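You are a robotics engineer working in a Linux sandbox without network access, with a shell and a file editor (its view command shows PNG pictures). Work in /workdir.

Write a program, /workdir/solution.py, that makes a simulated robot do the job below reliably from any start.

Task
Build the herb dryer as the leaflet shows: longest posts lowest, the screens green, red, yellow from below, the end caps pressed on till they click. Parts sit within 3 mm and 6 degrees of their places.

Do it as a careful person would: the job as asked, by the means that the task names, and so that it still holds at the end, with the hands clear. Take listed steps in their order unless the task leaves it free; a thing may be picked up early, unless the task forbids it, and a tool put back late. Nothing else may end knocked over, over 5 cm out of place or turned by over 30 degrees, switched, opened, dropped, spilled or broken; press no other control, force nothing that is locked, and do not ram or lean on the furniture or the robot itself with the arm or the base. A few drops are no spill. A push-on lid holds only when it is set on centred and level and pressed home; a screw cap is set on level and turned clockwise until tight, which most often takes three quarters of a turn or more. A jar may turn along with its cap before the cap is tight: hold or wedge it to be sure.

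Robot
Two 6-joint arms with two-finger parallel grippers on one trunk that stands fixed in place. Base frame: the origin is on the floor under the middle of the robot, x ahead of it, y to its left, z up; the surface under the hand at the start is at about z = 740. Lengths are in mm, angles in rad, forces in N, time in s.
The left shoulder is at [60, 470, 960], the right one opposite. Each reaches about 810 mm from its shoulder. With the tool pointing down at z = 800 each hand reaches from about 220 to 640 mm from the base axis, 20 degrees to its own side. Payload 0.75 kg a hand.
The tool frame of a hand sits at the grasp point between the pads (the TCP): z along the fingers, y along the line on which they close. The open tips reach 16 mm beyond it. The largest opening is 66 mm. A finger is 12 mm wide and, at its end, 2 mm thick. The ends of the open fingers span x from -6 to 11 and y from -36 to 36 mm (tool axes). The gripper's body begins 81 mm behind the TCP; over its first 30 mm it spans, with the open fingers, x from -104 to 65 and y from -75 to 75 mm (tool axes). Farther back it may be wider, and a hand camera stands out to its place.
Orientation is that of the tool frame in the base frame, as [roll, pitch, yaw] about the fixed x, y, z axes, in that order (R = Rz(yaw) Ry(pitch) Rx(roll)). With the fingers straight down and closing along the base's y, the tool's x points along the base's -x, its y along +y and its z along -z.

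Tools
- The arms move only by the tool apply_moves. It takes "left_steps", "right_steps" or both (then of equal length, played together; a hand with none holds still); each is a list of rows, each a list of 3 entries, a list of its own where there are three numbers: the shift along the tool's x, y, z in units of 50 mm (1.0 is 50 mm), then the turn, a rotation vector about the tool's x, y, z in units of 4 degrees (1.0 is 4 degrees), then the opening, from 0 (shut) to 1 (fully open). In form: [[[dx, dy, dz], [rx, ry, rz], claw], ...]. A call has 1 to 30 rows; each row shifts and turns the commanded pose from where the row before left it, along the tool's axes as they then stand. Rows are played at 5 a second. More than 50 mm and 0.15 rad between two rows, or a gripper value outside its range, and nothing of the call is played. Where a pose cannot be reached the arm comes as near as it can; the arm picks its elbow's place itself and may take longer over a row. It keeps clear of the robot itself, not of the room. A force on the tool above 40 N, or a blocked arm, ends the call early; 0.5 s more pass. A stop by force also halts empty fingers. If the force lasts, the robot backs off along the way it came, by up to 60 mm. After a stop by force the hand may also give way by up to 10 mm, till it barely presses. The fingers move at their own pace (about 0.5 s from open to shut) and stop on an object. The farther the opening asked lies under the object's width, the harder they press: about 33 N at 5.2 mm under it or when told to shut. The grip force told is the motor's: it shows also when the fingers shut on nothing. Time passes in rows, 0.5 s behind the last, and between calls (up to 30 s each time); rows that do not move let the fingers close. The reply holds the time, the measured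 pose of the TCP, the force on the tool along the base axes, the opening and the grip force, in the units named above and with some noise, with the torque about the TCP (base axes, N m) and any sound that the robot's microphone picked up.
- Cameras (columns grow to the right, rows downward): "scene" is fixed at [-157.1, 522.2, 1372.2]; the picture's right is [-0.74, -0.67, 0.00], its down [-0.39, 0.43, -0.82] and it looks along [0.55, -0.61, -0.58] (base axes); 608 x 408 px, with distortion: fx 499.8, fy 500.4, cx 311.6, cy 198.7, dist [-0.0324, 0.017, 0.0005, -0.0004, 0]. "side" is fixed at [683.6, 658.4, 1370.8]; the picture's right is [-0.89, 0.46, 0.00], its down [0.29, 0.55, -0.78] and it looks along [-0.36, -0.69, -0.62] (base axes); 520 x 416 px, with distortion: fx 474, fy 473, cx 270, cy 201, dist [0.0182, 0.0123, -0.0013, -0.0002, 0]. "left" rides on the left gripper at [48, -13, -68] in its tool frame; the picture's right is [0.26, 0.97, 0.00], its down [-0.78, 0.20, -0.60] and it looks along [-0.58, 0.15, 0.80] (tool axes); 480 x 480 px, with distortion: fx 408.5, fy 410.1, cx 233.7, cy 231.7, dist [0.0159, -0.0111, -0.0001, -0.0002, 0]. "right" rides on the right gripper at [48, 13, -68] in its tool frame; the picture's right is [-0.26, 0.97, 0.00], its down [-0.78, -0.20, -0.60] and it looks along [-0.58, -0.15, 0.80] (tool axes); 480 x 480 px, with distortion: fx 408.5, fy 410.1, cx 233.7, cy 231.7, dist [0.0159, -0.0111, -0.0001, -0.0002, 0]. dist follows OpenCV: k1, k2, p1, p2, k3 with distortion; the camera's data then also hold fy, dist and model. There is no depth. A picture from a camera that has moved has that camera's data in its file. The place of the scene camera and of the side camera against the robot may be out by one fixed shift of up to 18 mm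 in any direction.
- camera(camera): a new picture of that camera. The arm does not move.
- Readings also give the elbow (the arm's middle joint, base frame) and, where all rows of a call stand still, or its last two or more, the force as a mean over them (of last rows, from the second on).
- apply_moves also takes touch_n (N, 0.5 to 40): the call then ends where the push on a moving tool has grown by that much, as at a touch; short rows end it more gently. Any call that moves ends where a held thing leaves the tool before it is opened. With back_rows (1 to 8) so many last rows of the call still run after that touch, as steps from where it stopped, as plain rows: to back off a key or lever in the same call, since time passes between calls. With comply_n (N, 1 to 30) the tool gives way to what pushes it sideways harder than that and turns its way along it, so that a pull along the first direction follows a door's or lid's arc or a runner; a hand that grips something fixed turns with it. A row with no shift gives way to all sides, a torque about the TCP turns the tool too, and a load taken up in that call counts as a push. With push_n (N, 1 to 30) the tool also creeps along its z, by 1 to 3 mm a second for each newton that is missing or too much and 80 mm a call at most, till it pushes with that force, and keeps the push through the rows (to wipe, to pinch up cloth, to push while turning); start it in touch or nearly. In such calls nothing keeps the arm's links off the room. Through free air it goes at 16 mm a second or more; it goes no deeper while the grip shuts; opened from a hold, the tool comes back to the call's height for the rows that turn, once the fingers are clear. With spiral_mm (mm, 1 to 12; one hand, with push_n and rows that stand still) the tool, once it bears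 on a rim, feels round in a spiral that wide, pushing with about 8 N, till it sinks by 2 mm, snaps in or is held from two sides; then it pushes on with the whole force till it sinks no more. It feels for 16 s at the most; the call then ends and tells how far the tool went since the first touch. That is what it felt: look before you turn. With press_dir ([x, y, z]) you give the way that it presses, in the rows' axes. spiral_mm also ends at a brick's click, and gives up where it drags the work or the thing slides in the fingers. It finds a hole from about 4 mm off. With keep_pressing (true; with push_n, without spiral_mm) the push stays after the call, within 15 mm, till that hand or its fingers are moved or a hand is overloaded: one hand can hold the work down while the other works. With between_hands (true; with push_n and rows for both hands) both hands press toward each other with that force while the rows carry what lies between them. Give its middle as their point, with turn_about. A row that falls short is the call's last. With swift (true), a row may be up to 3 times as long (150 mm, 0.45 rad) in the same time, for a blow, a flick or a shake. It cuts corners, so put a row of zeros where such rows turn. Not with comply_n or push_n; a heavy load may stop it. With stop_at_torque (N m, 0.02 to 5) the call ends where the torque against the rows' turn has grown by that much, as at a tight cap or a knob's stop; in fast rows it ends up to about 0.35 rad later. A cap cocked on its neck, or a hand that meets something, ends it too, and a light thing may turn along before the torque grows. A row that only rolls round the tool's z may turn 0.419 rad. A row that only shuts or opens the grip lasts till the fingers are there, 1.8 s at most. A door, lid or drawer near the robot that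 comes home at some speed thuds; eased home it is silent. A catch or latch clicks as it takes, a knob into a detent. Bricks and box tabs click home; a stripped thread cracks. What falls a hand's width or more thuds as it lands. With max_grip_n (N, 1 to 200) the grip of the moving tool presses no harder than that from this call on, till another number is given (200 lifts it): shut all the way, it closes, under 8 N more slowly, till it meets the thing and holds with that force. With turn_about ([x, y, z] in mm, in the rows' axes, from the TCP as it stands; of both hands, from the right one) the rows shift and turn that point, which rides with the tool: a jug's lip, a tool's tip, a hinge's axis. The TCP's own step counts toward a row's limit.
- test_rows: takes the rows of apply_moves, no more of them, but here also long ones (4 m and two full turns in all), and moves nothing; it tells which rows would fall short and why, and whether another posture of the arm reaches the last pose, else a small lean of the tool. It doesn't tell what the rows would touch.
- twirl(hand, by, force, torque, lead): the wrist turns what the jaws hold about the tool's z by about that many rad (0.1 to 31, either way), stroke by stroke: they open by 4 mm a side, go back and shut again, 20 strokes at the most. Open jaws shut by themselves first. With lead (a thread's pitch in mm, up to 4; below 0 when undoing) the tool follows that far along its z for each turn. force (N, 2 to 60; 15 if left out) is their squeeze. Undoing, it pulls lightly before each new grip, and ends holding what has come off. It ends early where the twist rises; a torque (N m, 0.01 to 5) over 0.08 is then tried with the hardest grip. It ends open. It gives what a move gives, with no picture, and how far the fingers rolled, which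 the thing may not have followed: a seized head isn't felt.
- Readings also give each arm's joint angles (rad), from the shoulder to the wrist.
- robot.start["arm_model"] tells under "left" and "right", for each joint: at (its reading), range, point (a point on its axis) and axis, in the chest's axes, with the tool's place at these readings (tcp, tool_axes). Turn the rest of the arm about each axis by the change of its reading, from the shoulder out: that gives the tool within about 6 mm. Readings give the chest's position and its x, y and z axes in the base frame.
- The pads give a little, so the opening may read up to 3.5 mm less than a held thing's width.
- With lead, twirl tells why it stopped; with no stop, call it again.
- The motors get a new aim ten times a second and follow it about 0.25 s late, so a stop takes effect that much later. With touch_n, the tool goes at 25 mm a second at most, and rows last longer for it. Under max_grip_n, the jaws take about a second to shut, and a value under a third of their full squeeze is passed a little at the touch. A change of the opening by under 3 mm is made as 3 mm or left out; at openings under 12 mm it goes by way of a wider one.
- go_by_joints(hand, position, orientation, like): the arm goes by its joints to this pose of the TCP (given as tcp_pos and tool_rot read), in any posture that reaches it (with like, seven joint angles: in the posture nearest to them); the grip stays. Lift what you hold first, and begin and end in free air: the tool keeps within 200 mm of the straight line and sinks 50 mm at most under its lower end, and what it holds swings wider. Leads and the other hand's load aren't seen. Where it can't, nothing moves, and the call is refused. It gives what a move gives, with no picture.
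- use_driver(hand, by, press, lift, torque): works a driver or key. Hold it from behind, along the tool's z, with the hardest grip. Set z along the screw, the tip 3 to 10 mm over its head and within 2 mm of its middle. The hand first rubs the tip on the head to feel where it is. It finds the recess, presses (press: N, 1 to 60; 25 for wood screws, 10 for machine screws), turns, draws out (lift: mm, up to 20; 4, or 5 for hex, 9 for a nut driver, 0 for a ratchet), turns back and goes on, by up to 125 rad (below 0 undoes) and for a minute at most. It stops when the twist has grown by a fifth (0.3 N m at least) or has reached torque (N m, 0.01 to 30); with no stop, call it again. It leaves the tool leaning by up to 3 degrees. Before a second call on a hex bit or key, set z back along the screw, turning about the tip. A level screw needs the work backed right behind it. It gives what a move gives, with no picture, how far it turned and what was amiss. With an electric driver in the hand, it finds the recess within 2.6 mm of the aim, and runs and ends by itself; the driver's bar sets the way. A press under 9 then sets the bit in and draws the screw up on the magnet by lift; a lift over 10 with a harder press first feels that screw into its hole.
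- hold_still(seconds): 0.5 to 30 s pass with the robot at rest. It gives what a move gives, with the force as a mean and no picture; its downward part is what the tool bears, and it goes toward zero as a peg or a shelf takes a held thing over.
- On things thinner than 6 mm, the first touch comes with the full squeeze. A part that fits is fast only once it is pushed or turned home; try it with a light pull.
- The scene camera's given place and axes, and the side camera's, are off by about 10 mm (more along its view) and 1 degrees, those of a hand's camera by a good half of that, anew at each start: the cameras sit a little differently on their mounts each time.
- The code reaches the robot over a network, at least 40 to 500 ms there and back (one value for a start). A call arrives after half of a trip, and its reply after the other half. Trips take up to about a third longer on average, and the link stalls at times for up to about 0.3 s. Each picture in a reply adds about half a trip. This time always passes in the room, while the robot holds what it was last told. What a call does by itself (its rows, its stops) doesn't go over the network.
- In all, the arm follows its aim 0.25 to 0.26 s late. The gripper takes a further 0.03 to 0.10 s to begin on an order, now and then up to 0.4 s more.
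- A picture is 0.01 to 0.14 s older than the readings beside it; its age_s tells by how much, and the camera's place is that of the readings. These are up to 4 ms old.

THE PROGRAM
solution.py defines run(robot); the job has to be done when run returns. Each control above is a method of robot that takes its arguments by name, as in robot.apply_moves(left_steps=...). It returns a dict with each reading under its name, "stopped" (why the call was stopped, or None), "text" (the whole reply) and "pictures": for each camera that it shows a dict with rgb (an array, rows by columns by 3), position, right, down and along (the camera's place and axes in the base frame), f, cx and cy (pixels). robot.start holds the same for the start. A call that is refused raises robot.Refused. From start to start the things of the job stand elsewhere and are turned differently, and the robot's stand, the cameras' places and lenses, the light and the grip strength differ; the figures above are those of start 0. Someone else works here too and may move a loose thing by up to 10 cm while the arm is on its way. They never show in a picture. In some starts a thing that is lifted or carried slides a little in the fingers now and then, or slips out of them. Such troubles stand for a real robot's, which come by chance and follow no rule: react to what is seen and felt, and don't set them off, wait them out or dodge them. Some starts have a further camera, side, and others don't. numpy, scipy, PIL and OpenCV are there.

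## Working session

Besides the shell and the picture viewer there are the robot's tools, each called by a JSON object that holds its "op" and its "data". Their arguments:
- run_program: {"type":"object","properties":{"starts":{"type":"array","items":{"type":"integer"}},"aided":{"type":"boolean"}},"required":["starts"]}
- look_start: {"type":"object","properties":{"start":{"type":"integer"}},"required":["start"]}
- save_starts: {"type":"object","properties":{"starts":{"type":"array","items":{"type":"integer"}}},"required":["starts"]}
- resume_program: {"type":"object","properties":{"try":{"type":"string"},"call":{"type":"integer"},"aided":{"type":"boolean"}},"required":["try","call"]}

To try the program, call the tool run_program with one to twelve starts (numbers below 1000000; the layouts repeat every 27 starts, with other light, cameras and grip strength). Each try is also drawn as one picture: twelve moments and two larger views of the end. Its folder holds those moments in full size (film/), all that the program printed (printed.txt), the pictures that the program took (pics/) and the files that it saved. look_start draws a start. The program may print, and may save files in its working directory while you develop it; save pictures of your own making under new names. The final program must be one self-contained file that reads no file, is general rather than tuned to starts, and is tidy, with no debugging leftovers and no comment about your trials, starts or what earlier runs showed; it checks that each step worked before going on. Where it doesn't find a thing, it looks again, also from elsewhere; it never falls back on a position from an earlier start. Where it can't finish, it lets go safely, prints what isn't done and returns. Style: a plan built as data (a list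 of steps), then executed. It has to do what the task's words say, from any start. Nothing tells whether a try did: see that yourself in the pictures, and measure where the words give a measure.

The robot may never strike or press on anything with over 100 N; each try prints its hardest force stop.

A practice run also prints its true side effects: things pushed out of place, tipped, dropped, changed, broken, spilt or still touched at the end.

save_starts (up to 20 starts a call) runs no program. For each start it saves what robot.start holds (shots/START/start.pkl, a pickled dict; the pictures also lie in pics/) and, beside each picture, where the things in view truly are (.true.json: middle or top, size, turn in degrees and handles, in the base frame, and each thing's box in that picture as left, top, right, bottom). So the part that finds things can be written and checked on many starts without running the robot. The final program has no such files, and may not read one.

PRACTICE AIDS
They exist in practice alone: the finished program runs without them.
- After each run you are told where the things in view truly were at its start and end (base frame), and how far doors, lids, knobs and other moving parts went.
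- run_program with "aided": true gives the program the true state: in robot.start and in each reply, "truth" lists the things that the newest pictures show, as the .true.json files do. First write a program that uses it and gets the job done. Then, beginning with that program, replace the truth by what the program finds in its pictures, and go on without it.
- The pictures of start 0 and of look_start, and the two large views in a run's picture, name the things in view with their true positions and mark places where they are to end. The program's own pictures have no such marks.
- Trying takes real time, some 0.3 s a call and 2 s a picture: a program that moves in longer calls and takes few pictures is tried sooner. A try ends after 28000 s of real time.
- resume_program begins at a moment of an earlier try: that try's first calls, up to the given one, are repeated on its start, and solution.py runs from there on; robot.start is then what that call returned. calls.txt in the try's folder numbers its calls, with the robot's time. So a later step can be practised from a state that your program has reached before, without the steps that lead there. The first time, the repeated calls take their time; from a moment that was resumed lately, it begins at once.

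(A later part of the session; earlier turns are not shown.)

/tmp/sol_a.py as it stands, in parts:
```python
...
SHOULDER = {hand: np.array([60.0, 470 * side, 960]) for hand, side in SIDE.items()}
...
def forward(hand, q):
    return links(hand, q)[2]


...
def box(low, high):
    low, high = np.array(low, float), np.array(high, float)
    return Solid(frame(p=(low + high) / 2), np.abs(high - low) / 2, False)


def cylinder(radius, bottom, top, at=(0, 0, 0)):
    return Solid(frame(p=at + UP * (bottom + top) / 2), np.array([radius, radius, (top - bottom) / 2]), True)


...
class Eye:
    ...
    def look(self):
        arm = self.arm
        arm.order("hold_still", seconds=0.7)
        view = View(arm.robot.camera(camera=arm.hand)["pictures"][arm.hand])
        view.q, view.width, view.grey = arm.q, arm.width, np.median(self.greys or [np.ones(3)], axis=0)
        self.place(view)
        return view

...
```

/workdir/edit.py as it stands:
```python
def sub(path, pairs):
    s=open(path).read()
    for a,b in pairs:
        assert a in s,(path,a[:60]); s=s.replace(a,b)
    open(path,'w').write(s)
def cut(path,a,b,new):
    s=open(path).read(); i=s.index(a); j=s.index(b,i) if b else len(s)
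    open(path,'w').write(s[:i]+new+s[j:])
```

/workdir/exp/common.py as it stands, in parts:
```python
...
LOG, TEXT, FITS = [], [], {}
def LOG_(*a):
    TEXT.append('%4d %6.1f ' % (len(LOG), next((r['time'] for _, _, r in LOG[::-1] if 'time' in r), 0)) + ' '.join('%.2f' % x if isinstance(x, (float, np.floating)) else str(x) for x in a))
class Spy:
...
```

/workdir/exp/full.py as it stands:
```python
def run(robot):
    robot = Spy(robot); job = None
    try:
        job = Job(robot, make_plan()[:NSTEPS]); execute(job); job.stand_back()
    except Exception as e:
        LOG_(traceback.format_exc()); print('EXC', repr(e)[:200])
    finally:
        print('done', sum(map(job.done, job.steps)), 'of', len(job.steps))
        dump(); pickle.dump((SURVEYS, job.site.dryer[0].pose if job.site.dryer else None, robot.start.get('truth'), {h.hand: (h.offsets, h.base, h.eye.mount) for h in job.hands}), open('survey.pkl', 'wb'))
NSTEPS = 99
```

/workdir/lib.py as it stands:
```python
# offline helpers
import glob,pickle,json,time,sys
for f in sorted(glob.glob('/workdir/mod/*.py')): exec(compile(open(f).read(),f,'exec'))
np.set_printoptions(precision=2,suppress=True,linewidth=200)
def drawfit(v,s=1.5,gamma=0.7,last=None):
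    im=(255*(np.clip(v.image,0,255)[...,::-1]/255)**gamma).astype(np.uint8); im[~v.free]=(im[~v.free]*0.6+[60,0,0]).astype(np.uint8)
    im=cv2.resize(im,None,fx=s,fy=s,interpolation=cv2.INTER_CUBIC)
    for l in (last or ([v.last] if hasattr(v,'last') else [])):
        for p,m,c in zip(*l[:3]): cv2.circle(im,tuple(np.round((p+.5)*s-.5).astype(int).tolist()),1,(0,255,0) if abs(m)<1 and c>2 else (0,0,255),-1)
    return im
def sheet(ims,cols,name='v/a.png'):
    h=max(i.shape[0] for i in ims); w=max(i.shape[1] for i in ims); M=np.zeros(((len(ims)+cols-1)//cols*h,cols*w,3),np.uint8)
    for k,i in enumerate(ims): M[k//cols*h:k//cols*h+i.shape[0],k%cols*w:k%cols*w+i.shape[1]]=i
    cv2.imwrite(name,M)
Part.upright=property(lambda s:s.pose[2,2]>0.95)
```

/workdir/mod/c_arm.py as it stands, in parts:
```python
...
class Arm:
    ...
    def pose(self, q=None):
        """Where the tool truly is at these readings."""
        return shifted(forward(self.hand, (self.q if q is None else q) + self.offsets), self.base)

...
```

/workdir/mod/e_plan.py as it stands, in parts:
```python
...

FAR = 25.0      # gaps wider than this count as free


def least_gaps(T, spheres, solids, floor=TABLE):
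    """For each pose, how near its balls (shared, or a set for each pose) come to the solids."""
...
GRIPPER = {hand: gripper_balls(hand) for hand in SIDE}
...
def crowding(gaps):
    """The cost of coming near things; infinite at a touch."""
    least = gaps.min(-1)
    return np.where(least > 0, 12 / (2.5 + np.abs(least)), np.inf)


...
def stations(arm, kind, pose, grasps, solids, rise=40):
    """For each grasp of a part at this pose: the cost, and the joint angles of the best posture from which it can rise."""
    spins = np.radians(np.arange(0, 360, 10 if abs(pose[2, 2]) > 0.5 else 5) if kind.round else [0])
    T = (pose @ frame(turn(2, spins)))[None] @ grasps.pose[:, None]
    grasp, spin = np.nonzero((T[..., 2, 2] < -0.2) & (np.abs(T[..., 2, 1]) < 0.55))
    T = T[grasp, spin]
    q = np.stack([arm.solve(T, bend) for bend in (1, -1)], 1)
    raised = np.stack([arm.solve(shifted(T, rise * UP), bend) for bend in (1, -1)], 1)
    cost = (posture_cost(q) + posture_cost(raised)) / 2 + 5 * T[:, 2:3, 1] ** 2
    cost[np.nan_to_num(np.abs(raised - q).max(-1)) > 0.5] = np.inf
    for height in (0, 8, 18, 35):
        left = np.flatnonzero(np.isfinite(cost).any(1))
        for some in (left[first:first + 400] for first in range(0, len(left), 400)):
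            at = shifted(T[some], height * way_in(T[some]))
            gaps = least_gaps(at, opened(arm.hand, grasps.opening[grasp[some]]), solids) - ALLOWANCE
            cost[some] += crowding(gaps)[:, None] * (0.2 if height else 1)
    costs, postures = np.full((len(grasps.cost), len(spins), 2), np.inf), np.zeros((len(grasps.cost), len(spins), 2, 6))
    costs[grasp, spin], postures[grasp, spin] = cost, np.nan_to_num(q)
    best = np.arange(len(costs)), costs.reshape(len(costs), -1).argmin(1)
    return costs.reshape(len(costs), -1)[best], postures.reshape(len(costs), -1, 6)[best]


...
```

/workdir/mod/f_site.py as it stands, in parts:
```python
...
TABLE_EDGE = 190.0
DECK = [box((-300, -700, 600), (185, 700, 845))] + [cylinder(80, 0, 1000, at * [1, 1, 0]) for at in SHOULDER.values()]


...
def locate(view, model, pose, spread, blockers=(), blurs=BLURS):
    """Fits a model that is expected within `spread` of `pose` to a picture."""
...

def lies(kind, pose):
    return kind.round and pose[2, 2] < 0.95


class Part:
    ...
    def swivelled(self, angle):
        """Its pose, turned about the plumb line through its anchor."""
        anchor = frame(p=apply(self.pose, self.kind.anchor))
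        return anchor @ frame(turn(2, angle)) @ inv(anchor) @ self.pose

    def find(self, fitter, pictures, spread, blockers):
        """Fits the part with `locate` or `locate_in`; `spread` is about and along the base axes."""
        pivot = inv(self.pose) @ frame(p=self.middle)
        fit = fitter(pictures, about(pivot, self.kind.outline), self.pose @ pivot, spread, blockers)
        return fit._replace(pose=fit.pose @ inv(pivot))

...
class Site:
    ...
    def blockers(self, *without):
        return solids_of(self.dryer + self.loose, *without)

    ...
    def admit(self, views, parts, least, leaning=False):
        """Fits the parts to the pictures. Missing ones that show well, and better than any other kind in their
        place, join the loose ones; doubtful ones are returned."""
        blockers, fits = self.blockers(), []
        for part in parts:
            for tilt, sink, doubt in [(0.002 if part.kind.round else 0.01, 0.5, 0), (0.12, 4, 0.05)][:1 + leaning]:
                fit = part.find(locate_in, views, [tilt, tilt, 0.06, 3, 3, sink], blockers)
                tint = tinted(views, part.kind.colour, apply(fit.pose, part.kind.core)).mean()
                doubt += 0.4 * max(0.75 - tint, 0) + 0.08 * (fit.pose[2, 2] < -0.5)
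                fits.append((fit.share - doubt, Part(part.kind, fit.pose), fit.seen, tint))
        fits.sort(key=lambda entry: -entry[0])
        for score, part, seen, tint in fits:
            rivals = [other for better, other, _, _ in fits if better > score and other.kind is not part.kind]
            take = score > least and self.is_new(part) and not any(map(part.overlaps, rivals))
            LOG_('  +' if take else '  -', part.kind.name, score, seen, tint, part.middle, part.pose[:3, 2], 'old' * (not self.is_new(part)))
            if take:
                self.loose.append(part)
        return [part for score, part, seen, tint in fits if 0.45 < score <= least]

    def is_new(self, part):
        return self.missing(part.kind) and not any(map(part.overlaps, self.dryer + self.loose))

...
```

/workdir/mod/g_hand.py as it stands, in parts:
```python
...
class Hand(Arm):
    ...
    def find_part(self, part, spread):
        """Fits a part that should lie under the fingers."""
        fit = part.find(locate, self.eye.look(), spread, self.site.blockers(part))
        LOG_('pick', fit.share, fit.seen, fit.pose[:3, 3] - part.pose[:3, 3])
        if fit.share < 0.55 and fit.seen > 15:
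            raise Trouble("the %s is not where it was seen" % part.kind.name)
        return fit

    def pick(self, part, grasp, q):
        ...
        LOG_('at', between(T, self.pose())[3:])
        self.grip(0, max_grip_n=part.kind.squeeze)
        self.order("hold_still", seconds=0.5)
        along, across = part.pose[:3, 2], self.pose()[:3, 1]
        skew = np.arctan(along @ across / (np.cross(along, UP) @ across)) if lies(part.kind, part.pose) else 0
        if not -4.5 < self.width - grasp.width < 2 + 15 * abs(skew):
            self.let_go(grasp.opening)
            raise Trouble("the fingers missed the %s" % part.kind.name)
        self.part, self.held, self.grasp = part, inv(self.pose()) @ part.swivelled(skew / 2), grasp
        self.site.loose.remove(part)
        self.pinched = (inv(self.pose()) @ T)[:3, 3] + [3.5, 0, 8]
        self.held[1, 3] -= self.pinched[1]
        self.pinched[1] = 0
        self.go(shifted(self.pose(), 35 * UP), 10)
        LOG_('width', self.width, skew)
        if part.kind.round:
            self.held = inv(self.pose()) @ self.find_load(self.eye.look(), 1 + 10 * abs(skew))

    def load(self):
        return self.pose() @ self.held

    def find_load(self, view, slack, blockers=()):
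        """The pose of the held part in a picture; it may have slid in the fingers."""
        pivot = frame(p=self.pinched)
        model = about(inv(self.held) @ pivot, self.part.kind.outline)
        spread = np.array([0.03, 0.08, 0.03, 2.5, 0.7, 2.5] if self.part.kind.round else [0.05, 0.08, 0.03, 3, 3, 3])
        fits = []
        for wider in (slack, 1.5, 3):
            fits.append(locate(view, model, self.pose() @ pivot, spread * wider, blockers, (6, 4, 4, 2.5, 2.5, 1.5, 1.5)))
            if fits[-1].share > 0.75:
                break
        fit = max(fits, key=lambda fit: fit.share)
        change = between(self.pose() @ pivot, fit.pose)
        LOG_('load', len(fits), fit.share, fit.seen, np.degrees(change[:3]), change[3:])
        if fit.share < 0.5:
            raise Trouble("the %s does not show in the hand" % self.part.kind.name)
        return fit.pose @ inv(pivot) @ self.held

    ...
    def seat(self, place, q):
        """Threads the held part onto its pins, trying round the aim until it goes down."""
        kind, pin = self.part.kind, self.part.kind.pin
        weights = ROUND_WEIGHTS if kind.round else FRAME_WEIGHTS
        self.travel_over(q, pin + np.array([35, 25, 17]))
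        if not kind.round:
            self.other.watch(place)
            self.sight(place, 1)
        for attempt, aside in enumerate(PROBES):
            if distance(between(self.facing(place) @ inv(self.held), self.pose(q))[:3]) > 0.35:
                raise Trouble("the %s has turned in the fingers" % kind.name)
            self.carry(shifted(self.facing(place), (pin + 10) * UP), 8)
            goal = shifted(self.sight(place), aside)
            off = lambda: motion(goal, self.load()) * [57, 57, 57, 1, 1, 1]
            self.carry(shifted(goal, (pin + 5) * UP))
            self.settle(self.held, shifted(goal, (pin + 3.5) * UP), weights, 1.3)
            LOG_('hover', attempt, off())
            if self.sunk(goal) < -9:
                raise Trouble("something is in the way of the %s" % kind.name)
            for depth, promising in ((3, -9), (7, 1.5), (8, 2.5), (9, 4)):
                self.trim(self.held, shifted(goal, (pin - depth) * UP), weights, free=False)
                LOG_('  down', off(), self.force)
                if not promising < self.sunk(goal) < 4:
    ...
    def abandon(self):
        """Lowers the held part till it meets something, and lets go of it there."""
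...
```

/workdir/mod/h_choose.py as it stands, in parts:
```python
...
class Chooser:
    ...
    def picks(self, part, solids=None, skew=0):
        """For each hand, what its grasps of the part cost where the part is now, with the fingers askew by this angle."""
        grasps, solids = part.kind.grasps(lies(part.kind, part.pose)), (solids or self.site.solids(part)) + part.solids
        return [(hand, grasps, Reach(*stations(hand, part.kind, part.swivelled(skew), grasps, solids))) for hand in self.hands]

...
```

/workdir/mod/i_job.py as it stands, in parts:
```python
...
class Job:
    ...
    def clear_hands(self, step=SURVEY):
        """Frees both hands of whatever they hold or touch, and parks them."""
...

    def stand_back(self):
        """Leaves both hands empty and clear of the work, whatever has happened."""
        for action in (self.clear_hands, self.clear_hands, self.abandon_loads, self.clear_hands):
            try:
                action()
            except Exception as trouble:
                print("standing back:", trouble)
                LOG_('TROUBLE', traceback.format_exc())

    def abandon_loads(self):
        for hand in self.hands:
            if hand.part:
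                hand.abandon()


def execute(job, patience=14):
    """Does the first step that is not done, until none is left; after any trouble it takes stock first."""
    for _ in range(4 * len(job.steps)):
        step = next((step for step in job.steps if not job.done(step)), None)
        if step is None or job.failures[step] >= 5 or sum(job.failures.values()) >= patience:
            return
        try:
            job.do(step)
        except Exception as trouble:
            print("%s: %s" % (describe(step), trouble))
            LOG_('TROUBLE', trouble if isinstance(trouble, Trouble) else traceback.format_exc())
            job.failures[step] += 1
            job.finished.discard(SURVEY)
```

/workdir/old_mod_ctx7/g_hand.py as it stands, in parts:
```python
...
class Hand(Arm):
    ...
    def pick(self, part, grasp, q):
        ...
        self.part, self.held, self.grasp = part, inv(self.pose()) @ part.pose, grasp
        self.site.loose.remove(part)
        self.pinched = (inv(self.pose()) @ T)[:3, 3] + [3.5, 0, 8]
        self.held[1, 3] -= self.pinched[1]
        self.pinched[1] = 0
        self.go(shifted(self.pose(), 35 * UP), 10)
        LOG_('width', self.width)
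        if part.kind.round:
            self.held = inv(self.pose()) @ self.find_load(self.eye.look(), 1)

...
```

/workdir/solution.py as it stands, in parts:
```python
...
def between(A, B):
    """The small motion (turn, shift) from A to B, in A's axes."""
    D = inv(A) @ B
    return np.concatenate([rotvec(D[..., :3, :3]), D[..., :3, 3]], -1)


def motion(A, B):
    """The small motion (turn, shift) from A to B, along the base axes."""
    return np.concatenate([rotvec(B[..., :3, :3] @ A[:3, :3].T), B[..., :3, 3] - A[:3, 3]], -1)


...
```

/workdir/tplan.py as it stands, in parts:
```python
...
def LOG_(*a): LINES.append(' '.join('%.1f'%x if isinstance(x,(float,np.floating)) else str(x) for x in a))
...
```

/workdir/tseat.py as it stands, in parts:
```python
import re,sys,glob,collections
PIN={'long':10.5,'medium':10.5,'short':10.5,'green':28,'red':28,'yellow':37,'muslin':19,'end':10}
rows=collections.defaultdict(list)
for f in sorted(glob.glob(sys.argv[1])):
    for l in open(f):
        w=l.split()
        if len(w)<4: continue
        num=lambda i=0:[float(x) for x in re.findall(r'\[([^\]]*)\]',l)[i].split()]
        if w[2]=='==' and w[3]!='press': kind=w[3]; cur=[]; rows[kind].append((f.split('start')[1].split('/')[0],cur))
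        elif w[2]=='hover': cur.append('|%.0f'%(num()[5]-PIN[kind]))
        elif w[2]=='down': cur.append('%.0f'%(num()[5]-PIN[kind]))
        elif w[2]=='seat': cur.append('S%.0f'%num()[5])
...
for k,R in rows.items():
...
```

View /workdir/v/a.png

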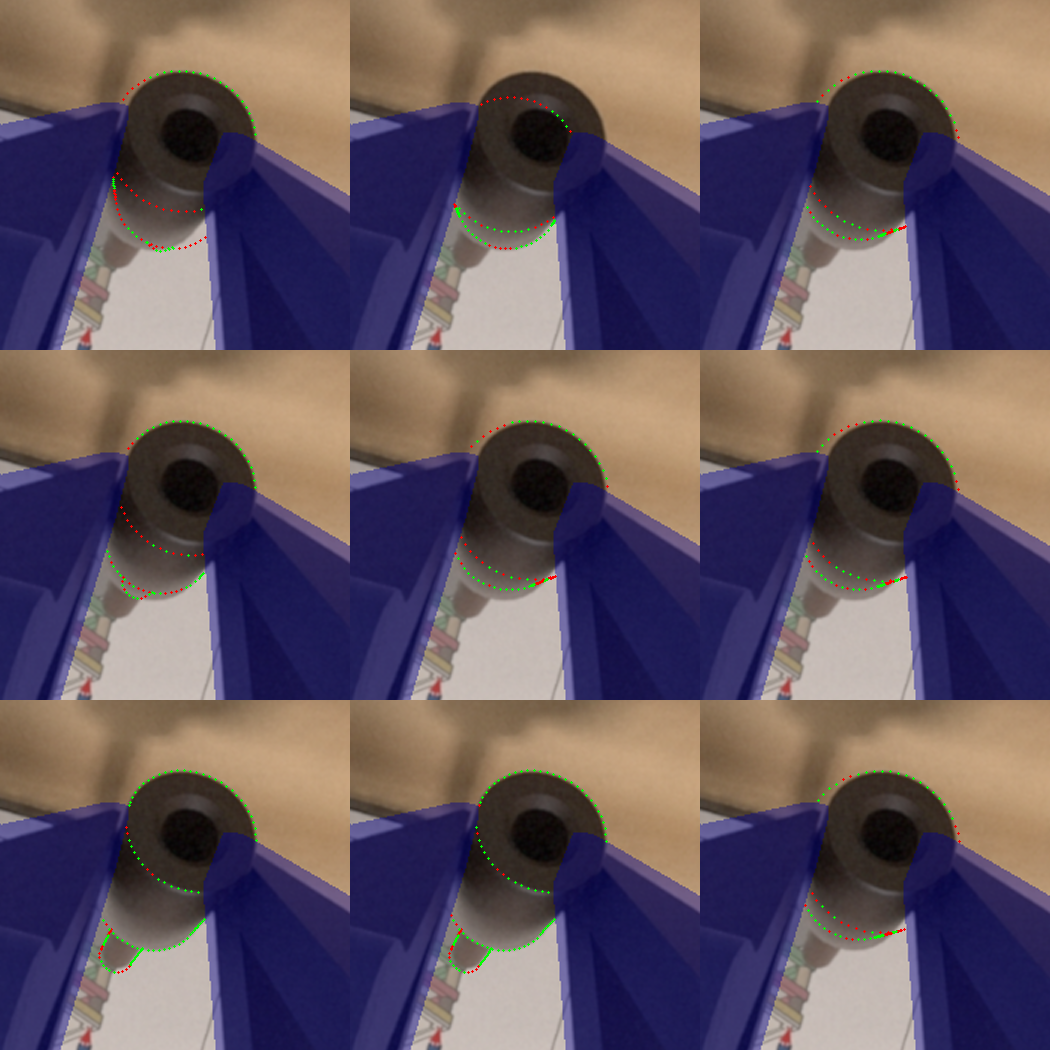

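```bash
cd /workdir && python - <<'E'
from edit import *
sub('mod/g_hand.py', [
('part.swivelled(skew / 2), grasp','part.swivelled(skew), grasp'),
('self.find_load(self.eye.look(), 1 + 10 * abs(skew))','self.find_load(self.eye.look(), 1)'),
('''        fit = part.find(locate, self.eye.look(), spread, self.site.blockers(part))
''','''        view = self.eye.look()
        fit = first_good(part.find(locate, view, wider * np.array(spread), self.site.blockers(part)) for wider in (1, 0.4, 2.2))
'''),
('''        fits = []
        for wider in (slack, 1.5, 3):
            fits.append(locate(view, model, self.pose() @ pivot, spread * wider, blockers, (6, 4, 4, 2.5, 2.5, 1.5, 1.5)))
            if fits[-1].share > 0.75:
                break
        fit = max(fits, key=lambda fit: fit.share)
''','''        fit = first_good(locate(view, model, self.pose() @ pivot, wider * spread, blockers, (6, 4, 4, 2.5, 2.5, 1.5, 1.5))
                         for wider in (slack, 1.5, 3))
'''),
("LOG_('load', len(fits), ","LOG_('load', "),
])
sub('mod/f_site.py', [
('''def lies(kind, pose):''','''def first_good(fits):
    """The first fit that matches well, or else the best; a later one has to be clearly better."""
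    best = None
    for fit in fits:
        if best is None or fit.share > best.share + 0.04:
            best = fit
        if best.share > 0.75:
            break
    return best


def lies(kind, pose):'''),
('''DECK = [box((-300, -700, 600), (185, 700, 845))] + [cylinder(80, 0, 1000, at * [1, 1, 0]) for at in SHOULDER.values()]
''',''),
])
sub('mod/e_plan.py', [
('''FAR = 25.0      # gaps wider than this count as free
''','''FAR = 25.0      # gaps wider than this count as free
DECK = [box((-300, -700, 600), (185, 700, 845))] + [cylinder(80, 0, 1000, at * [1, 1, 0]) for at in SHOULDER.values()]
'''),
('''    costs, postures = np.full(''','''    left, (spheres, opens) = np.isfinite(cost), GRIPPER[arm.hand]
    cost[left] += crowding(least_gaps(forward(arm.hand, q[left]), spheres[opens == 0], DECK, 0))      # the robot minds its deck by the readings
    costs, postures = np.full('''),
])
E
grep -n "load" tseat.py | head; OMP_NUM_THREADS=1 python tseat.py "runs/018*/log.txt" 1 | tail -30; grep -h "touch\|snap" runs/018*/log.txt | cut -c1-150; grep -h "push" runs/018*/log.txt | grep True | cut -c1-170
```

```text
long 8 attempts {1: 8}
green 2 attempts {1: 2}
medium 8 attempts {1: 8}
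red 2 attempts {1: 2}
short 8 attempts {1: 8}
yellow 2 attempts {1: 2}
muslin 2 attempts {1: 2}
end 8 attempts {1: 8}
 749 1554.3 touch [-0.2 -0.5 -3.6] [-2.2 -2.1  3.5]
 751 1557.0 !! apply_moves None ['heard: snap']
 792 1629.4 touch [ 0.1 -0.1 -3. ] [10.3  7.5  4.3]
 797 1636.2 !! apply_moves None ['heard: snap']
 835 1702.8 touch [-0.  -1.2 -3. ] [-6.5 -6.6  1.4]
 839 1708.2 !! apply_moves None ['heard: snap']
 880 1776.1 touch [ 0.8  1.1 -3.7] [ 5.   3.9 14.8]
 884 1781.6 !! apply_moves None ['heard: snap']
 775 1259.8 touch [ 0.6  0.9 -2.6] [-0.5 -0.9  5.5]
 778 1262.7 !! apply_moves None ['heard: snap']
 820 1318.3 touch [ 0.5  1.  -3. ] [2.8 1.8 8.7]
 824 1322.1 !! apply_moves None ['heard: snap']
 865 1375.5 touch [ 1.1  0.6 -3.2] [ 2.8  4.2 10.9]
 870 1380.3 !! apply_moves None ['heard: snap']
 908 1428.4 touch [ 1.4  1.5 -3.6] [ 3.3  2.7 14.3]
 914 1434.2 !! apply_moves None ['heard: snap']
 751 1557.0   push 6.50 [-0.7 -1.  -1.8] [ 4.7  6.4 15.1] [ 0.2 -1.2  6.  -2.3  0.6  0.3] True
 797 1636.2   push 14.00 [-0.2 -0.3 -1.3] [-1.6 -0.1 15.6] [-0.1  1.1  2.2 -0.3 -0.1  0.8] True
 839 1708.2   push 11.50 [-0.7  0.  -1.8] [-0.1  0.8 14. ] [ 0.2 -0.4  6.2  2.2 -3.5 -0.2] True
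 884 1781.6   push 11.50 [-1.4 -1.  -0.8] [ 0.4  1.2 18.2] [ 0.2 -0.9  3.7  0.3  4.3  0.3] True
 778 1262.7   push 9.00 [-0.3 -0.7 -1.4] [-5.5 -6.2  9.9] [-0.5  0.9  1.7 -0.   2.4 -0.8] True
 824 1322.1   push 11.50 [-0.2  0.4 -1.4] [ 1.4  0.2 18.2] [-0.4  1.4  2.   3.3 -1.9 -1.7] True
 870 1380.3   push 14.00 [-0.4  0.  -1.3] [ 2.1  3.2 21.9] [-1.2  0.6  3.1  5.  -1.6 -2.7] True
 914 1434.2   push 16.50 [-1.  -0.2 -1. ] [-0.5 -0.7 18.4] [-0.2  0.6  2.   2.8  2.2  0.9] True
```

```bash
cd /workdir && cat build.sh; grep -n "LOG_\|self.last\|traceback" mod/*.py | cut -c1-190; sed -n 1,20p mod/a_geom.py; sed -n 60,150p mod/d_xcalib.py
```

```text
#!/bin/bash
# build.sh [experiment file]
cd /workdir
if [ -n "$1" ]; then cat $(ls mod/*.py | grep -v z_) exp/common.py "$@" > solution.py; else cat mod/*.py > solution.py; fi
python -c "import ast;ast.parse(open('solution.py').read())"
mod/c_arm.py:183:            LOG_('  push', force, strayed, self.force, 1000 * (self.q - q), enough())
mod/d_vision.py:127:        self.last = pixels, misses, contrast, points
mod/d_xcalib.py:108:            LOG_('cal', self.arm.hand, len(self.of_fingers), misses, np.degrees(self.errors[:6]), self.errors[6:9])
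mod/f_site.py:196:        LOG_('mat', fit.share, between(self.dryer[0].pose, fit.pose))
mod/f_site.py:210:        LOG_('dryer', fit.share, between(plate, fit.pose))
mod/f_site.py:213:            LOG_('dryer', fit.share, between(plate, fit.pose))
mod/f_site.py:232:                LOG_('  gone', part.kind.name, fit.share, fit.seen, part.middle)
mod/f_site.py:241:        LOG_('  end', fit.share, fit.seen, off * [57, 57, 57, 1, 1, 1])
mod/f_site.py:264:            LOG_('  +' if take else '  -', part.kind.name, score, seen, tint, part.middle, part.pose[:3, 2], 'old' * (not self.is_new(part)))
mod/g_hand.py:118:        LOG_('pick', fit.share, fit.seen, fit.pose[:3, 3] - part.pose[:3, 3])
mod/g_hand.py:138:        LOG_('at', between(T, self.pose())[3:])
mod/g_hand.py:152:        LOG_('width', self.width, skew)
mod/g_hand.py:167:        LOG_('load', fit.share, fit.seen, np.degrees(change[:3]), change[3:])
mod/g_hand.py:177:        LOG_('goal', fit.share, fit.seen, fit.pose[:3, 3] - goal[:3, 3], np.degrees(between(goal, fit.pose)[:3]))
mod/g_hand.py:224:            LOG_('hover', attempt, off())
mod/g_hand.py:229:                LOG_('  down', off(), self.force)
mod/g_hand.py:237:                LOG_('  seat', off(), self.force)
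mod/g_hand.py:239:                LOG_('  seen', off())
mod/g_hand.py:254:            LOG_('  set', motion(pose, self.load()) * [57, 57, 57, 1, 1, 1], self.force)
mod/g_hand.py:292:            LOG_('touch', motion(T, self.pose())[3:], self.force)
mod/h_choose.py:102:        LOG_('relay', best.cost)
mod/i_job.py:97:                    LOG_('plate', hand.hand, spot, x, y, np.degrees(rotvec(self.site.dryer[0].pose[:3, :3])))
mod/i_job.py:181:            LOG_('guess', guess.kind.name, guess.middle, guess.pose[:3, 2])
mod/i_job.py:204:        LOG_('==', part.kind.name, hand.hand, 'cost', move.cost, part.middle, 'up', part.pose[:3, 2], 'to', move.pose[:3, 3], move.pose[:3, 2],
mod/i_job.py:236:        LOG_('== press', move.hand.hand, move.cost, 'tilt %.0f' % np.degrees(np.arccos(-move.grasp.pose[2, 2])), move.pick)
mod/i_job.py:255:                LOG_('TROUBLE', traceback.format_exc())
mod/i_job.py:273:            LOG_('TROUBLE', trouble if isinstance(trouble, Trouble) else traceback.format_exc())
"""Builds the herb dryer: posts, screens, cover and end caps, stacked as on the leaflet.

The hand cameras first calibrate both arms on the base plate and find the parts. The plan is a
list of steps; for each one a part is chosen, looked at, gripped, measured in the hand, set on its
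pins and looked at again. Lengths are in mm, angles in rad; poses are 4 x 4 matrices.
"""
from collections import namedtuple
from itertools import product

import cv2
import numpy as np
from scipy.optimize import least_squares, linear_sum_assignment
from scipy.spatial.transform import Rotation


# ---------------------------------------------------------------- poses

UP = np.array([0.0, 0.0, 1.0])


        outline = carried(inv(self.mount), finger_outline(view.width))
        start = np.eye(4)
        if not self.of_fingers:
            start = best_match(view, frame(p=grid((15, 0.8), (15, 0.8), (14, 2))), thinned(outline, 50), 3)
        fit = view.align(lambda eye: outline, np.eye(4), [0.008] * 3 + [8] * 3, (8, 6, 4, 3, 2, 2), start)
        if fit.share > 0.6:
            self.of_fingers.append(sighting(None, self.mount @ inv(fit.pose), fit.information, (0.001, 0.15)))
            self.calibrate()
        view.fields = {}
        self.place(view)

    def sight_plate(self, view, plate):
        """Finds the camera's pose from the plate; true if it showed well."""
        model = about(inv(plate) @ view.pose, PLATE.outline)
        if not self.of_plate:
            found = find_plate(view)
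            if found is None:
                return False
            start = found @ inv(plate) @ view.pose
        else:
            outline = thinned(model(np.zeros(3)), 120)
            start = best_match(view, frame(rot(grid((0.09, 0.006), (0.09, 0.006), (0.06, 0.02)))), outline, 2.5)
            middle = frame(p=(inv(view.pose) @ plate)[:3, 3])
            sight = view, carried(inv(middle), outline), start @ middle
            start = start @ middle @ climb([sight], [0.02, 0.02, 0.015, 2, 2, 6], (2.5, 2.5, 1.5, 1.5)) @ inv(middle)
        fit = view.align(model, start, [0.08] * 3 + [30] * 3, (5, 4, 3, 2, 2))
        if fit.share < 0.65 or fit.seen < 100:
            return False
        self.of_plate.append(sighting(view.q, view.pose @ inv(fit.pose), fit.information, (0.0007, 0.2)))
        self.calibrate()
        self.place(view)
        pixels = view.project(apply(plate, np.c_[grid((40, 20), (60, 20)), np.zeros(35)]))
        self.greys += list(view.at(view.image, pixels)[view.shows(pixels)])
        return True

    def misses(self, errors):
        mount, misses = self.told_mount @ nudge(errors[9:]), [errors / CALIBRATION_SPREAD]
        misses += [s.root @ between(mount, s.pose) for s in self.of_fingers]
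        if self.of_plate:
            q, poses, roots = (np.array(column) for column in zip(*self.of_plate))
            cameras = shifted(forward(self.arm.hand, q + errors[:6]), errors[6:9]) @ mount
            misses.append((roots @ between(cameras, poses)[..., None]).ravel())
        return np.concatenate(misses)

    def drop_outliers(self):
        """Forgets the sightings of the plate that disagree with the rest."""
        while self.of_plate:
            misses = distance(self.misses(self.errors)[-6 * len(self.of_plate):].reshape(-1, 6))
            LOG_('cal', self.arm.hand, len(self.of_fingers), misses, np.degrees(self.errors[:6]), self.errors[6:9])
            if misses.max() < 12:
                return
            del self.of_plate[misses.argmax()]
            self.calibrate()

    def calibrate(self):
        for loss in ("linear", "soft_l1"):
            self.errors = least_squares(self.misses, self.errors, x_scale=CALIBRATION_SPREAD, loss=loss, f_scale=2).x
        self.arm.offsets, self.arm.base = self.errors[:6], self.errors[6:9]
        self.mount = self.told_mount @ nudge(self.errors[9:])


def find_plate(view):
    """The plate's pose in the camera's axes, or None."""
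    spots = grid((260, 6), (420, 6)) + [520, 0]
    spots = np.vstack([np.c_[spots, np.full(len(spots), PLATE_TOP + z)] for z in (-30, 0, 30)])
    brightness = view.image.mean(2)
    plain = cv2.blur(np.abs(view.field(0)), (9, 9)) < 0.12
    grey = plain & (np.ptp(view.image, axis=2) < 0.25 * brightness) & (brightness < 1.2 * np.median(brightness[view.free]))
    middle = np.c_[grid((36, 18), (36, 18)), np.zeros(25)]
    pixels = view.pixels(apply(inv(view.pose), spots[:, None] + middle))
    shown = view.shows(pixels)
    spots = spots[(shown.sum(1) > 18) & ((shown & view.at(grey, pixels)).sum(1) > 0.8 * shown.sum(1))]
    outline, found = joined(rectangle(*PLATE.half, 0, 22)), []
    for yaw in np.radians(np.arange(-90, 90, 6) if len(spots) else []):
        T = inv(view.pose) @ frame(turn(2, yaw), spots)
        sums, lengths = view.match(T, outline, 4)
        merits = sums / (lengths + 8)
        for _ in range(3):
            best = merits.argmax()
            found.append((merits[best], T[best]))
            merits[distance(spots[:, :2], spots[best, :2]) < 60] = -1
    found.sort(key=lambda candidate: -candidate[0])
    near = [T @ climb([(view, thinned(PLATE.outline(inv(T)[:3, 3]), 120), T)], [0.05, 0.05, 0.04, 8, 8, 12],
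                      (4, 4, 2.5, 2.5, 1.5, 1.5)) for _, T in found[:5]]
    fits = [view.align(PLATE.outline, T, [0.08] * 3 + [30] * 3, (5, 4, 3, 2, 2)) for T in near]
    fits = [fit for fit in fits if fit.share > 0.74 and fit.seen > 130]
    if not fits:
        return None
    T = max(fits, key=lambda fit: fit.share).pose
    return T if (view.pose @ T)[0, 0] > 0 else T @ frame(turn(2, np.pi))
```

```bash
cd /workdir && python - <<'E'
from edit import *
import re
sub('mod/d_vision.py', [('        self.last = pixels, misses, contrast, points\n',"        LOG_(setattr(self, 'last', (pixels, misses, contrast, points)))\n")])
sub('mod/g_hand.py', [
("            off = lambda: motion(goal, self.load()) * [57, 57, 57, 1, 1, 1]\n",""),
("off()","OFF_(goal, self.load())"),
("        change = between(self.pose() @ pivot, fit.pose)\n",""),
("np.degrees(change[:3]), change[3:])","between(self.pose() @ pivot, fit.pose) * [57, 57, 57, 1, 1, 1])"),
])
sub('mod/i_job.py', [("move.pose[:3, 2],\n             'tilt","move.pose[:3, 2], 'tilt")])
cut('mod/i_job.py','    def stand_back(self):','def execute(','''    def stand_back(self):
        """Leaves both hands empty and clear of the work, whatever has happened."""
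        for last_resort in (False, False, True, True):
            try:
                for hand in self.hands:
                    if last_resort and hand.part:
                        hand.abandon()
                self.clear_hands()
                return
            except Exception as trouble:
                print("standing back:", trouble)
                LOG_('TROUBLE', traceback.format_exc())


''')
cut('mod/f_site.py','                fits.append((fit.share - doubt','    def is_new(','''                fits.append((fit.share - doubt, Part(part.kind, fit.pose)))
        fits.sort(key=lambda entry: -entry[0])
        for score, part in fits:
            rivals = [other for better, other in fits if better > score and other.kind is not part.kind]
            LOG_('  -', part.kind.name, score, part.middle, part.pose[:3, 2], 'old' * (not self.is_new(part)))
            if score > least and self.is_new(part) and not any(map(part.overlaps, rivals)):
                LOG_('  +', part.kind.name)
                self.loose.append(part)
        return [part for score, part in fits if 0.45 < score <= least]

''')
sub('exp/common.py',[("def LOG_(*a):\n","def OFF_(a, b): return motion(a, b) * [57, 57, 57, 1, 1, 1]\ndef LOG_(*a):\n    if len(a) == 1 and a[0] is None: return\n")])
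open('lib.py','a').write("def OFF_(a, b): return motion(a, b) * [57, 57, 57, 1, 1, 1]\ndef LOG_(*a): pass\n")
open('build.sh','w').write('''#!/bin/bash
# build.sh [experiment file]   (without: the final program, debug lines stripped)
cd /workdir
if [ -n "$1" ]; then cat $(ls mod/*.py | grep -v z_) exp/common.py "$@" > solution.py; else cat mod/*.py | grep -v "^ *LOG_(" > solution.py; fi
python -c "import ast;ast.parse(open('solution.py').read())"
''')
E
./build.sh && grep -n "LOG_\|OFF_\|traceback\|pickle\|open(" solution.py; wc solution.py; cat > unused.py <<'E'
import ast,collections,re
src=open('/workdir/solution.py').read(); t=ast.parse(src)
words=collections.Counter(re.findall(r'[A-Za-z_]\w*',src))
for n in ast.walk(t):
    if isinstance(n,(ast.FunctionDef,ast.ClassDef)) and words[n.name]<2: print('unused def',n.name)
    if isinstance(n,ast.FunctionDef):
        st={x.id for x in ast.walk(n) if isinstance(x,ast.Name) and isinstance(x.ctx,ast.Store)}|{a.arg for a in n.args.args}
        ld={x.id for x in ast.walk(n) if isinstance(x,ast.Name) and isinstance(x.ctx,ast.Load)}
        if st-ld-{'_','self','step'}: print(n.name,'unused',st-ld-{'_','self','step'})
for n in t.body:
    if isinstance(n,ast.Assign):
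        for x in ast.walk(n):
            if isinstance(x,ast.Name) and isinstance(x.ctx,ast.Store) and words[x.id]<2: print('unused const',x.id)
print(max(map(len,src.split('\n'))), sum(len(l)>130 for l in src.split('\n')))
E
python unused.py; ./build.sh exp/full.py; (OMP_NUM_THREADS=1 timeout 500 python mock.py 0 2>&1 | tail -5)
```

```text
  2058  12569 102773 solution.py
grasps unused {'lying'}
outline unused {'eye'}
seat unused {'attempt'}
144 10
fit end cap: the end cap does not sit in its place
done 29 of 29

mock 0: 668 calls 153 pics 1011s sim 231s cpu hits [((506, 'end cap'), np.float64(-3.8)), ((507, 'end cap'), np.float64(-3.7)), ((508, 'end cap'), np.float64(-3.7)), ((582, 'end cap'), np.float64(-2.3)), ((583, 'end cap'), np.float64(-2.3)), ((584, 'end cap'), np.float64(-2.3))]
```

```bash
cd /workdir && sed -i 's/for attempt, aside in enumerate(PROBES):/for aside in PROBES:/; s/LOG_(.hover., attempt, /LOG_("hover", [p is aside or (p == aside).all() for p in PROBES].index(True), /' mod/g_hand.py && grep -n "hover" mod/g_hand.py tseat.py | cut -c1-200
```

```text
mod/g_hand.py:222:            LOG_("hover", [p is aside or (p == aside).all() for p in PROBES].index(True), OFF_(goal, self.load()))
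tseat.py:10:        elif w[2]=='hover': cur.append('|%.0f'%(num()[5]-PIN[kind]))
```

```bash
cd /workdir && sed -i 's/LOG_("hover", .*True), OFF_/LOG_("hover", int(distance(aside) > 0), OFF_/' mod/g_hand.py && grep -n "hover" mod/g_hand.py && ./build.sh exp/full.py && grep -c LOG_ solution.py
```

```text
222:            LOG_("hover", int(distance(aside) > 0), OFF_(goal, self.load()))
32
```

{"op": "run_program", "data": {"starts": [71,77,60,76,78,75], "aided": true}}

```text
start 71: the program ran to its end; ended at 1373 s after 872 calls; force stops 0; side effects: none; picture: runs/019_start71/film.png
truly, at the start (base frame, mm): long post middle [590.0, 88.0, 794.0], turned -90.0 degrees; long post middle [510.0, -220.0, 794.0], turned -90.0 degrees; long post middle [430.0, 140.0, 794.0], turned -90.0 degrees; long post middle [510.0, -168.0, 794.0], turned -90.0 degrees; green drying screen middle [410.0, 265.0, 769.0], turned -90.0 degrees; medium post middle [698.0, -299.0, 750.0], turned -87.0 degrees; medium post middle [371.0, 80.0, 787.0], turned -59.0 degrees; medium post middle [332.0, -138.0, 787.0], turned 176.0 degrees; medium post middle [632.0, 135.0, 787.0], turned -92.0 degrees; red drying screen middle [560.0, -345.0, 769.0], turned -90.0 degrees; short post middle [644.0, -274.0, 784.0], turned -15.0 degrees; short post middle [535.0, 159.0, 784.0], turned 164.0 degrees; short post middle [622.0, -227.0, 784.0], turned 110.0 degrees; short post middle [340.0, 137.0, 784.0], turned -29.0 degrees; yellow drying screen middle [560.0, 265.0, 769.0], turned -90.0 degrees; muslin cover middle [410.0, -345.0, 773.0], turned -90.0 degrees
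truly, at the end (base frame, mm): long post middle [556.0, 30.0, 814.0], turned -92.0 degrees; long post middle [557.0, -110.0, 814.0], turned -91.0 degrees; long post middle [464.0, 30.0, 814.0], turned -100.0 degrees; long post middle [464.0, -110.0, 814.0], turned -85.0 degrees; green drying screen middle [510.0, -41.0, 837.0], turned -90.0 degrees; medium post middle [465.0, -110.0, 881.0], turned -88.0 degrees; medium post middle [557.0, -110.0, 881.0], turned -89.0 degrees; medium post middle [464.0, 30.0, 881.0], turned -166.0 degrees; medium post middle [556.0, 30.0, 881.0], turned -91.0 degrees; red drying screen middle [510.0, -41.0, 897.0], turned -90.0 degrees; short post middle [556.0, 31.0, 938.0], turned 38.0 degrees; short post middle [464.0, 30.0, 938.0], turned -153.0 degrees; short post middle [465.0, -111.0, 938.0], turned 130.0 degrees; short post middle [557.0, -109.0, 938.0], turned -51.0 degrees; yellow drying screen middle [510.0, -40.0, 943.0], turned -89.0 degrees; muslin cover middle [510.0, -40.0, 965.0], turned -89.0 degrees
done 29 of 29

start 77: the program ran to its end; ended at 1487 s after 911 calls; force stops 0; side effects: none; picture: runs/019_start77/film.png
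truly, at the start (base frame, mm): long post middle [590.0, -12.0, 794.0], turned -90.0 degrees; long post middle [510.0, -320.0, 794.0], turned -90.0 degrees; long post middle [430.0, 40.0, 794.0], turned -90.0 degrees; long post middle [510.0, -268.0, 794.0], turned -90.0 degrees; green drying screen middle [410.0, 165.0, 769.0], turned -90.0 degrees; medium post middle [652.0, -465.0, 787.0], turned -55.0 degrees; medium post middle [644.0, 6.0, 787.0], turned 109.0 degrees; medium post middle [357.0, -328.0, 787.0], turned 103.0 degrees; medium post middle [651.0, 137.0, 787.0], turned 58.0 degrees; red drying screen middle [560.0, -445.0, 769.0], turned -90.0 degrees; short post middle [343.0, -225.0, 784.0], turned -62.0 degrees; short post middle [325.0, 182.0, 784.0], turned -7.0 degrees; short post middle [648.0, -286.0, 784.0], turned 141.0 degrees; short post middle [669.0, -37.0, 772.0], turned 38.0 degrees; yellow drying screen middle [560.0, 165.0, 769.0], turned -90.0 degrees; muslin cover middle [410.0, -445.0, 773.0], turned -90.0 degrees
truly, at the end (base frame, mm): long post middle [556.0, -70.0, 814.0], turned -87.0 degrees; long post middle [464.0, -209.0, 814.0], turned -74.0 degrees; long post middle [464.0, -70.0, 814.0], turned -108.0 degrees; long post middle [556.0, -210.0, 814.0], turned -129.0 degrees; green drying screen middle [511.0, -140.0, 837.0], turned -90.0 degrees; medium post middle [556.0, -210.0, 881.0], turned -25.0 degrees; medium post middle [556.0, -70.0, 881.0], turned 99.0 degrees; medium post middle [464.0, -209.0, 881.0], turned 111.0 degrees; medium post middle [464.0, -70.0, 881.0], turned 37.0 degrees; red drying screen middle [511.0, -140.0, 897.0], turned -90.0 degrees; short post middle [464.0, -209.0, 938.0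], turned -71.0 degrees; short post middle [556.0, -70.0, 938.0], turned -34.0 degrees; short post middle [556.0, -210.0, 938.0], turned 141.0 degrees; short post middle [465.0, -69.0, 938.0], turned 35.0 degrees; yellow drying screen middle [510.0, -140.0, 943.0], turned -91.0 degrees; muslin cover middle [510.0, -140.0, 965.0], turned -91.0 degrees
fit end cap: the end cap is not where it was seen
done 29 of 29

start 60: the program ran to its end; ended at 1290 s after 848 calls; force stops 0; side effects: none; picture: runs/019_start60/film.png
truly, at the start (base frame, mm): long post middle [640.0, 138.0, 794.0], turned -90.0 degrees; long post middle [560.0, -170.0, 794.0], turned -90.0 degrees; long post middle [480.0, 190.0, 794.0], turned -90.0 degrees; long post middle [560.0, -118.0, 794.0], turned -90.0 degrees; green drying screen middle [460.0, 315.0, 769.0], turned -90.0 degrees; medium post middle [748.0, -304.0, 750.0], turned -82.0 degrees; medium post middle [352.0, 108.0, 775.0], turned 174.0 degrees; medium post middle [726.0, -205.0, 775.0], turned 159.0 degrees; medium post middle [402.0, 208.0, 787.0], turned -4.0 degrees; red drying screen middle [610.0, -295.0, 769.0], turned -90.0 degrees; short post middle [693.0, -140.0, 784.0], turned -40.0 degrees; short post middle [718.0, 242.0, 772.0], turned 140.0 degrees; short post middle [392.0, -182.0, 784.0], turned 46.0 degrees; short post middle [597.0, 202.0, 784.0], turned 100.0 degrees; yellow drying screen middle [610.0, 315.0, 769.0], turned -90.0 degrees; muslin cover middle [460.0, -295.0, 773.0], turned -90.0 degrees
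truly, at the end (base frame, mm): long post middle [606.0, 80.0, 814.0], turned -99.0 degrees; long post middle [514.0, -60.0, 814.0], turned -81.0 degrees; long post middle [514.0, 80.0, 814.0], turned -98.0 degrees; long post middle [606.0, -60.0, 814.0], turned -38.0 degrees; green drying screen middle [561.0, 10.0, 837.0], turned -90.0 degrees; medium post middle [514.0, -60.0, 881.0], turned -123.0 degrees; medium post middle [606.0, 80.0, 881.0], turned -73.0 degrees; medium post middle [606.0, -60.0, 881.0], turned 175.0 degrees; medium post middle [513.0, 80.0, 881.0], turned -12.0 degrees; red drying screen middle [559.0, 10.0, 897.0], turned -90.0 degrees; short post middle [606.0, -60.0, 938.0], turned -31.0 degrees; short post middle [605.0, 80.0, 938.0], turned 130.0 degrees; short post middle [514.0, -60.0, 938.0], turned 30.0 degrees; short post middle [513.0, 80.0, 938.0], turned 151.0 degrees; yellow drying screen middle [560.0, 10.0, 943.0], turned -90.0 degrees; muslin cover middle [560.0, 10.0, 965.0], turned -90.0 degrees
done 29 of 29

start 76: the program ran to its end; ended at 1369 s after 855 calls; force stops 0; side effects: none; picture: runs/019_start76/film.png
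truly, at the start (base frame, mm): long post middle [540.0, 38.0, 794.0], turned -90.0 degrees; long post middle [460.0, -270.0, 794.0], turned -90.0 degrees; long post middle [380.0, 90.0, 794.0], turned -90.0 degrees; long post middle [460.0, -218.0, 794.0], turned -90.0 degrees; green drying screen middle [360.0, 215.0, 769.0], turned -90.0 degrees; medium post middle [505.0, -215.0, 787.0], turned -97.0 degrees; medium post middle [599.0, 173.0, 787.0], turned -2.0 degrees; medium post middle [283.0, -238.0, 787.0], turned -99.0 degrees; medium post middle [644.0, 68.0, 750.0], turned -93.0 degrees; red drying screen middle [510.0, -395.0, 769.0], turned -90.0 degrees; short post middle [553.0, -288.0, 784.0], turned -33.0 degrees; short post middle [517.0, 105.0, 784.0], turned 175.0 degrees; short post middle [416.0, -237.0, 784.0], turned 12.0 degrees; short post middle [273.0, -11.0, 784.0], turned 70.0 degrees; yellow drying screen middle [510.0, 215.0, 769.0], turned -90.0 degrees; muslin cover middle [360.0, -395.0, 773.0], turned -90.0 degrees
truly, at the end (base frame, mm): long post middle [506.0, -20.0, 814.0], turned -98.0 degrees; long post middle [506.0, -160.0, 814.0], turned -97.0 degrees; long post middle [414.0, -20.0, 814.0], turned -100.0 degrees; long post middle [414.0, -160.0, 814.0], turned -81.0 degrees; green drying screen middle [460.0, -90.0, 837.0], turned -90.0 degrees; medium post middle [506.0, -159.0, 881.0], turned -133.0 degrees; medium post middle [506.0, -20.0, 881.0], turned -54.0 degrees; medium post middle [414.0, -20.0, 881.0], turned -99.0 degrees; medium post middle [414.0, -160.0, 881.0], turned 174.0 degrees; red drying screen middle [461.0, -90.0, 897.0], turned -90.0 degrees; short post middle [506.0, -160.0, 938.0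], turned -38.0 degrees; short post middle [414.0, -20.0, 938.0], turned -160.0 degrees; short post middle [414.0, -160.0, 938.0], turned 25.0 degrees; short post middle [506.0, -20.0, 938.0], turned -23.0 degrees; yellow drying screen middle [460.0, -90.0, 943.0], turned -90.0 degrees; muslin cover middle [460.0, -90.0, 965.0], turned -90.0 degrees
done 29 of 29

start 78: the program ran to its end; ended at 1602 s after 959 calls; force stops 0; side effects: none; picture: runs/019_start78/film.png
truly, at the start (base frame, mm): long post middle [540.0, -12.0, 794.0], turned -90.0 degrees; long post middle [460.0, -320.0, 794.0], turned -90.0 degrees; long post middle [380.0, 40.0, 794.0], turned -90.0 degrees; long post middle [460.0, -268.0, 794.0], turned -90.0 degrees; green drying screen middle [360.0, 165.0, 769.0], turned -90.0 degrees; medium post middle [597.0, -333.0, 787.0], turned -94.0 degrees; medium post middle [305.0, -28.0, 787.0], turned 174.0 degrees; medium post middle [417.0, -308.0, 787.0], turned 154.0 degrees; medium post middle [641.0, 85.0, 750.0], turned 88.0 degrees; red drying screen middle [510.0, -445.0, 769.0], turned -90.0 degrees; short post middle [306.0, -314.0, 784.0], turned 132.0 degrees; short post middle [326.0, 17.0, 784.0], turned 52.0 degrees; short post middle [358.0, -296.0, 784.0], turned -106.0 degrees; short post middle [274.0, 176.0, 784.0], turned 6.0 degrees; yellow drying screen middle [510.0, 165.0, 769.0], turned -90.0 degrees; muslin cover middle [360.0, -445.0, 773.0], turned -90.0 degrees
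truly, at the end (base frame, mm): long post middle [506.0, -70.0, 814.0], turned -85.0 degrees; long post middle [414.0, -210.0, 814.0], turned -69.0 degrees; long post middle [414.0, -70.0, 814.0], turned -98.0 degrees; long post middle [506.0, -210.0, 814.0], turned -126.0 degrees; green drying screen middle [460.0, -140.0, 837.0], turned -90.0 degrees; medium post middle [506.0, -70.0, 881.0], turned -69.0 degrees; medium post middle [506.0, -211.0, 881.0], turned 146.0 degrees; medium post middle [414.0, -71.0, 881.0], turned 179.0 degrees; medium post middle [414.0, -211.0, 881.0], turned 175.0 degrees; red drying screen middle [460.0, -141.0, 897.0], turned -90.0 degrees; short post middle [414.0, -211.0, 938.0], turned 132.0 degrees; short post middle [506.0, -71.0, 938.0], turned 37.0 degrees; short post middle [506.0, -211.0, 938.0], turned -98.0 degrees; short post middle [414.0, -71.0, 938.0], turned 129.0 degrees; yellow drying screen middle [460.0, -141.0, 943.0], turned -90.0 degrees; muslin cover middle [460.0, -141.0, 965.0], turned -90.0 degrees
fit medium post: out of reach
fit medium post: the medium post is not where it was seen
done 29 of 29

start 75: the program ran to its end; ended at 1885 s after 953 calls; force stops 0; side effects: none; picture: runs/019_start75/film.png
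truly, at the start (base frame, mm): long post middle [540.0, 38.0, 794.0], turned -90.0 degrees; long post middle [460.0, -270.0, 794.0], turned -90.0 degrees; long post middle [380.0, 90.0, 794.0], turned -90.0 degrees; long post middle [460.0, -218.0, 794.0], turned -90.0 degrees; green drying screen middle [360.0, 215.0, 769.0], turned -90.0 degrees; medium post middle [339.0, -281.0, 787.0], turned -163.0 degrees; medium post middle [581.0, 79.0, 787.0], turned -4.0 degrees; medium post middle [596.0, -349.0, 787.0], turned 55.0 degrees; medium post middle [648.0, 213.0, 750.0], turned 91.0 degrees; red drying screen middle [510.0, -395.0, 769.0], turned -90.0 degrees; short post middle [594.0, -245.0, 784.0], turned -2.0 degrees; short post middle [444.0, 101.0, 784.0], turned 71.0 degrees; short post middle [641.0, -316.0, 750.0], turned -94.0 degrees; short post middle [306.0, 104.0, 784.0], turned -144.0 degrees; yellow drying screen middle [510.0, 215.0, 769.0], turned -90.0 degrees; muslin cover middle [360.0, -395.0, 773.0], turned -90.0 degrees
truly, at the end (base frame, mm): long post middle [506.0, -20.0, 814.0], turned -104.0 degrees; long post middle [414.0, -160.0, 814.0], turned -77.0 degrees; long post middle [414.0, -20.0, 814.0], turned -94.0 degrees; long post middle [506.0, -160.0, 814.0], turned -125.0 degrees; green drying screen middle [460.0, -90.0, 837.0], turned -90.0 degrees; medium post middle [507.0, -160.0, 881.0], turned 162.0 degrees; medium post middle [414.0, -21.0, 881.0], turned -20.0 degrees; medium post middle [506.0, -20.0, 881.0], turned 80.0 degrees; medium post middle [414.0, -160.0, 881.0], turned 76.0 degrees; red drying screen middle [460.0, -91.0, 897.0], turned -90.0 degrees; short post middle [505.0, -20.0, 938.0],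 turned 21.0 degrees; short post middle [413.0, -21.0, 938.0], turned 104.0 degrees; short post middle [414.0, -161.0, 938.0], turned 151.0 degrees; short post middle [506.0, -160.0, 938.0], turned 177.0 degrees; yellow drying screen middle [459.0, -90.0, 943.0], turned -89.0 degrees; muslin cover middle [459.0, -90.0, 965.0], turned -89.0 degrees
done 29 of 29
```

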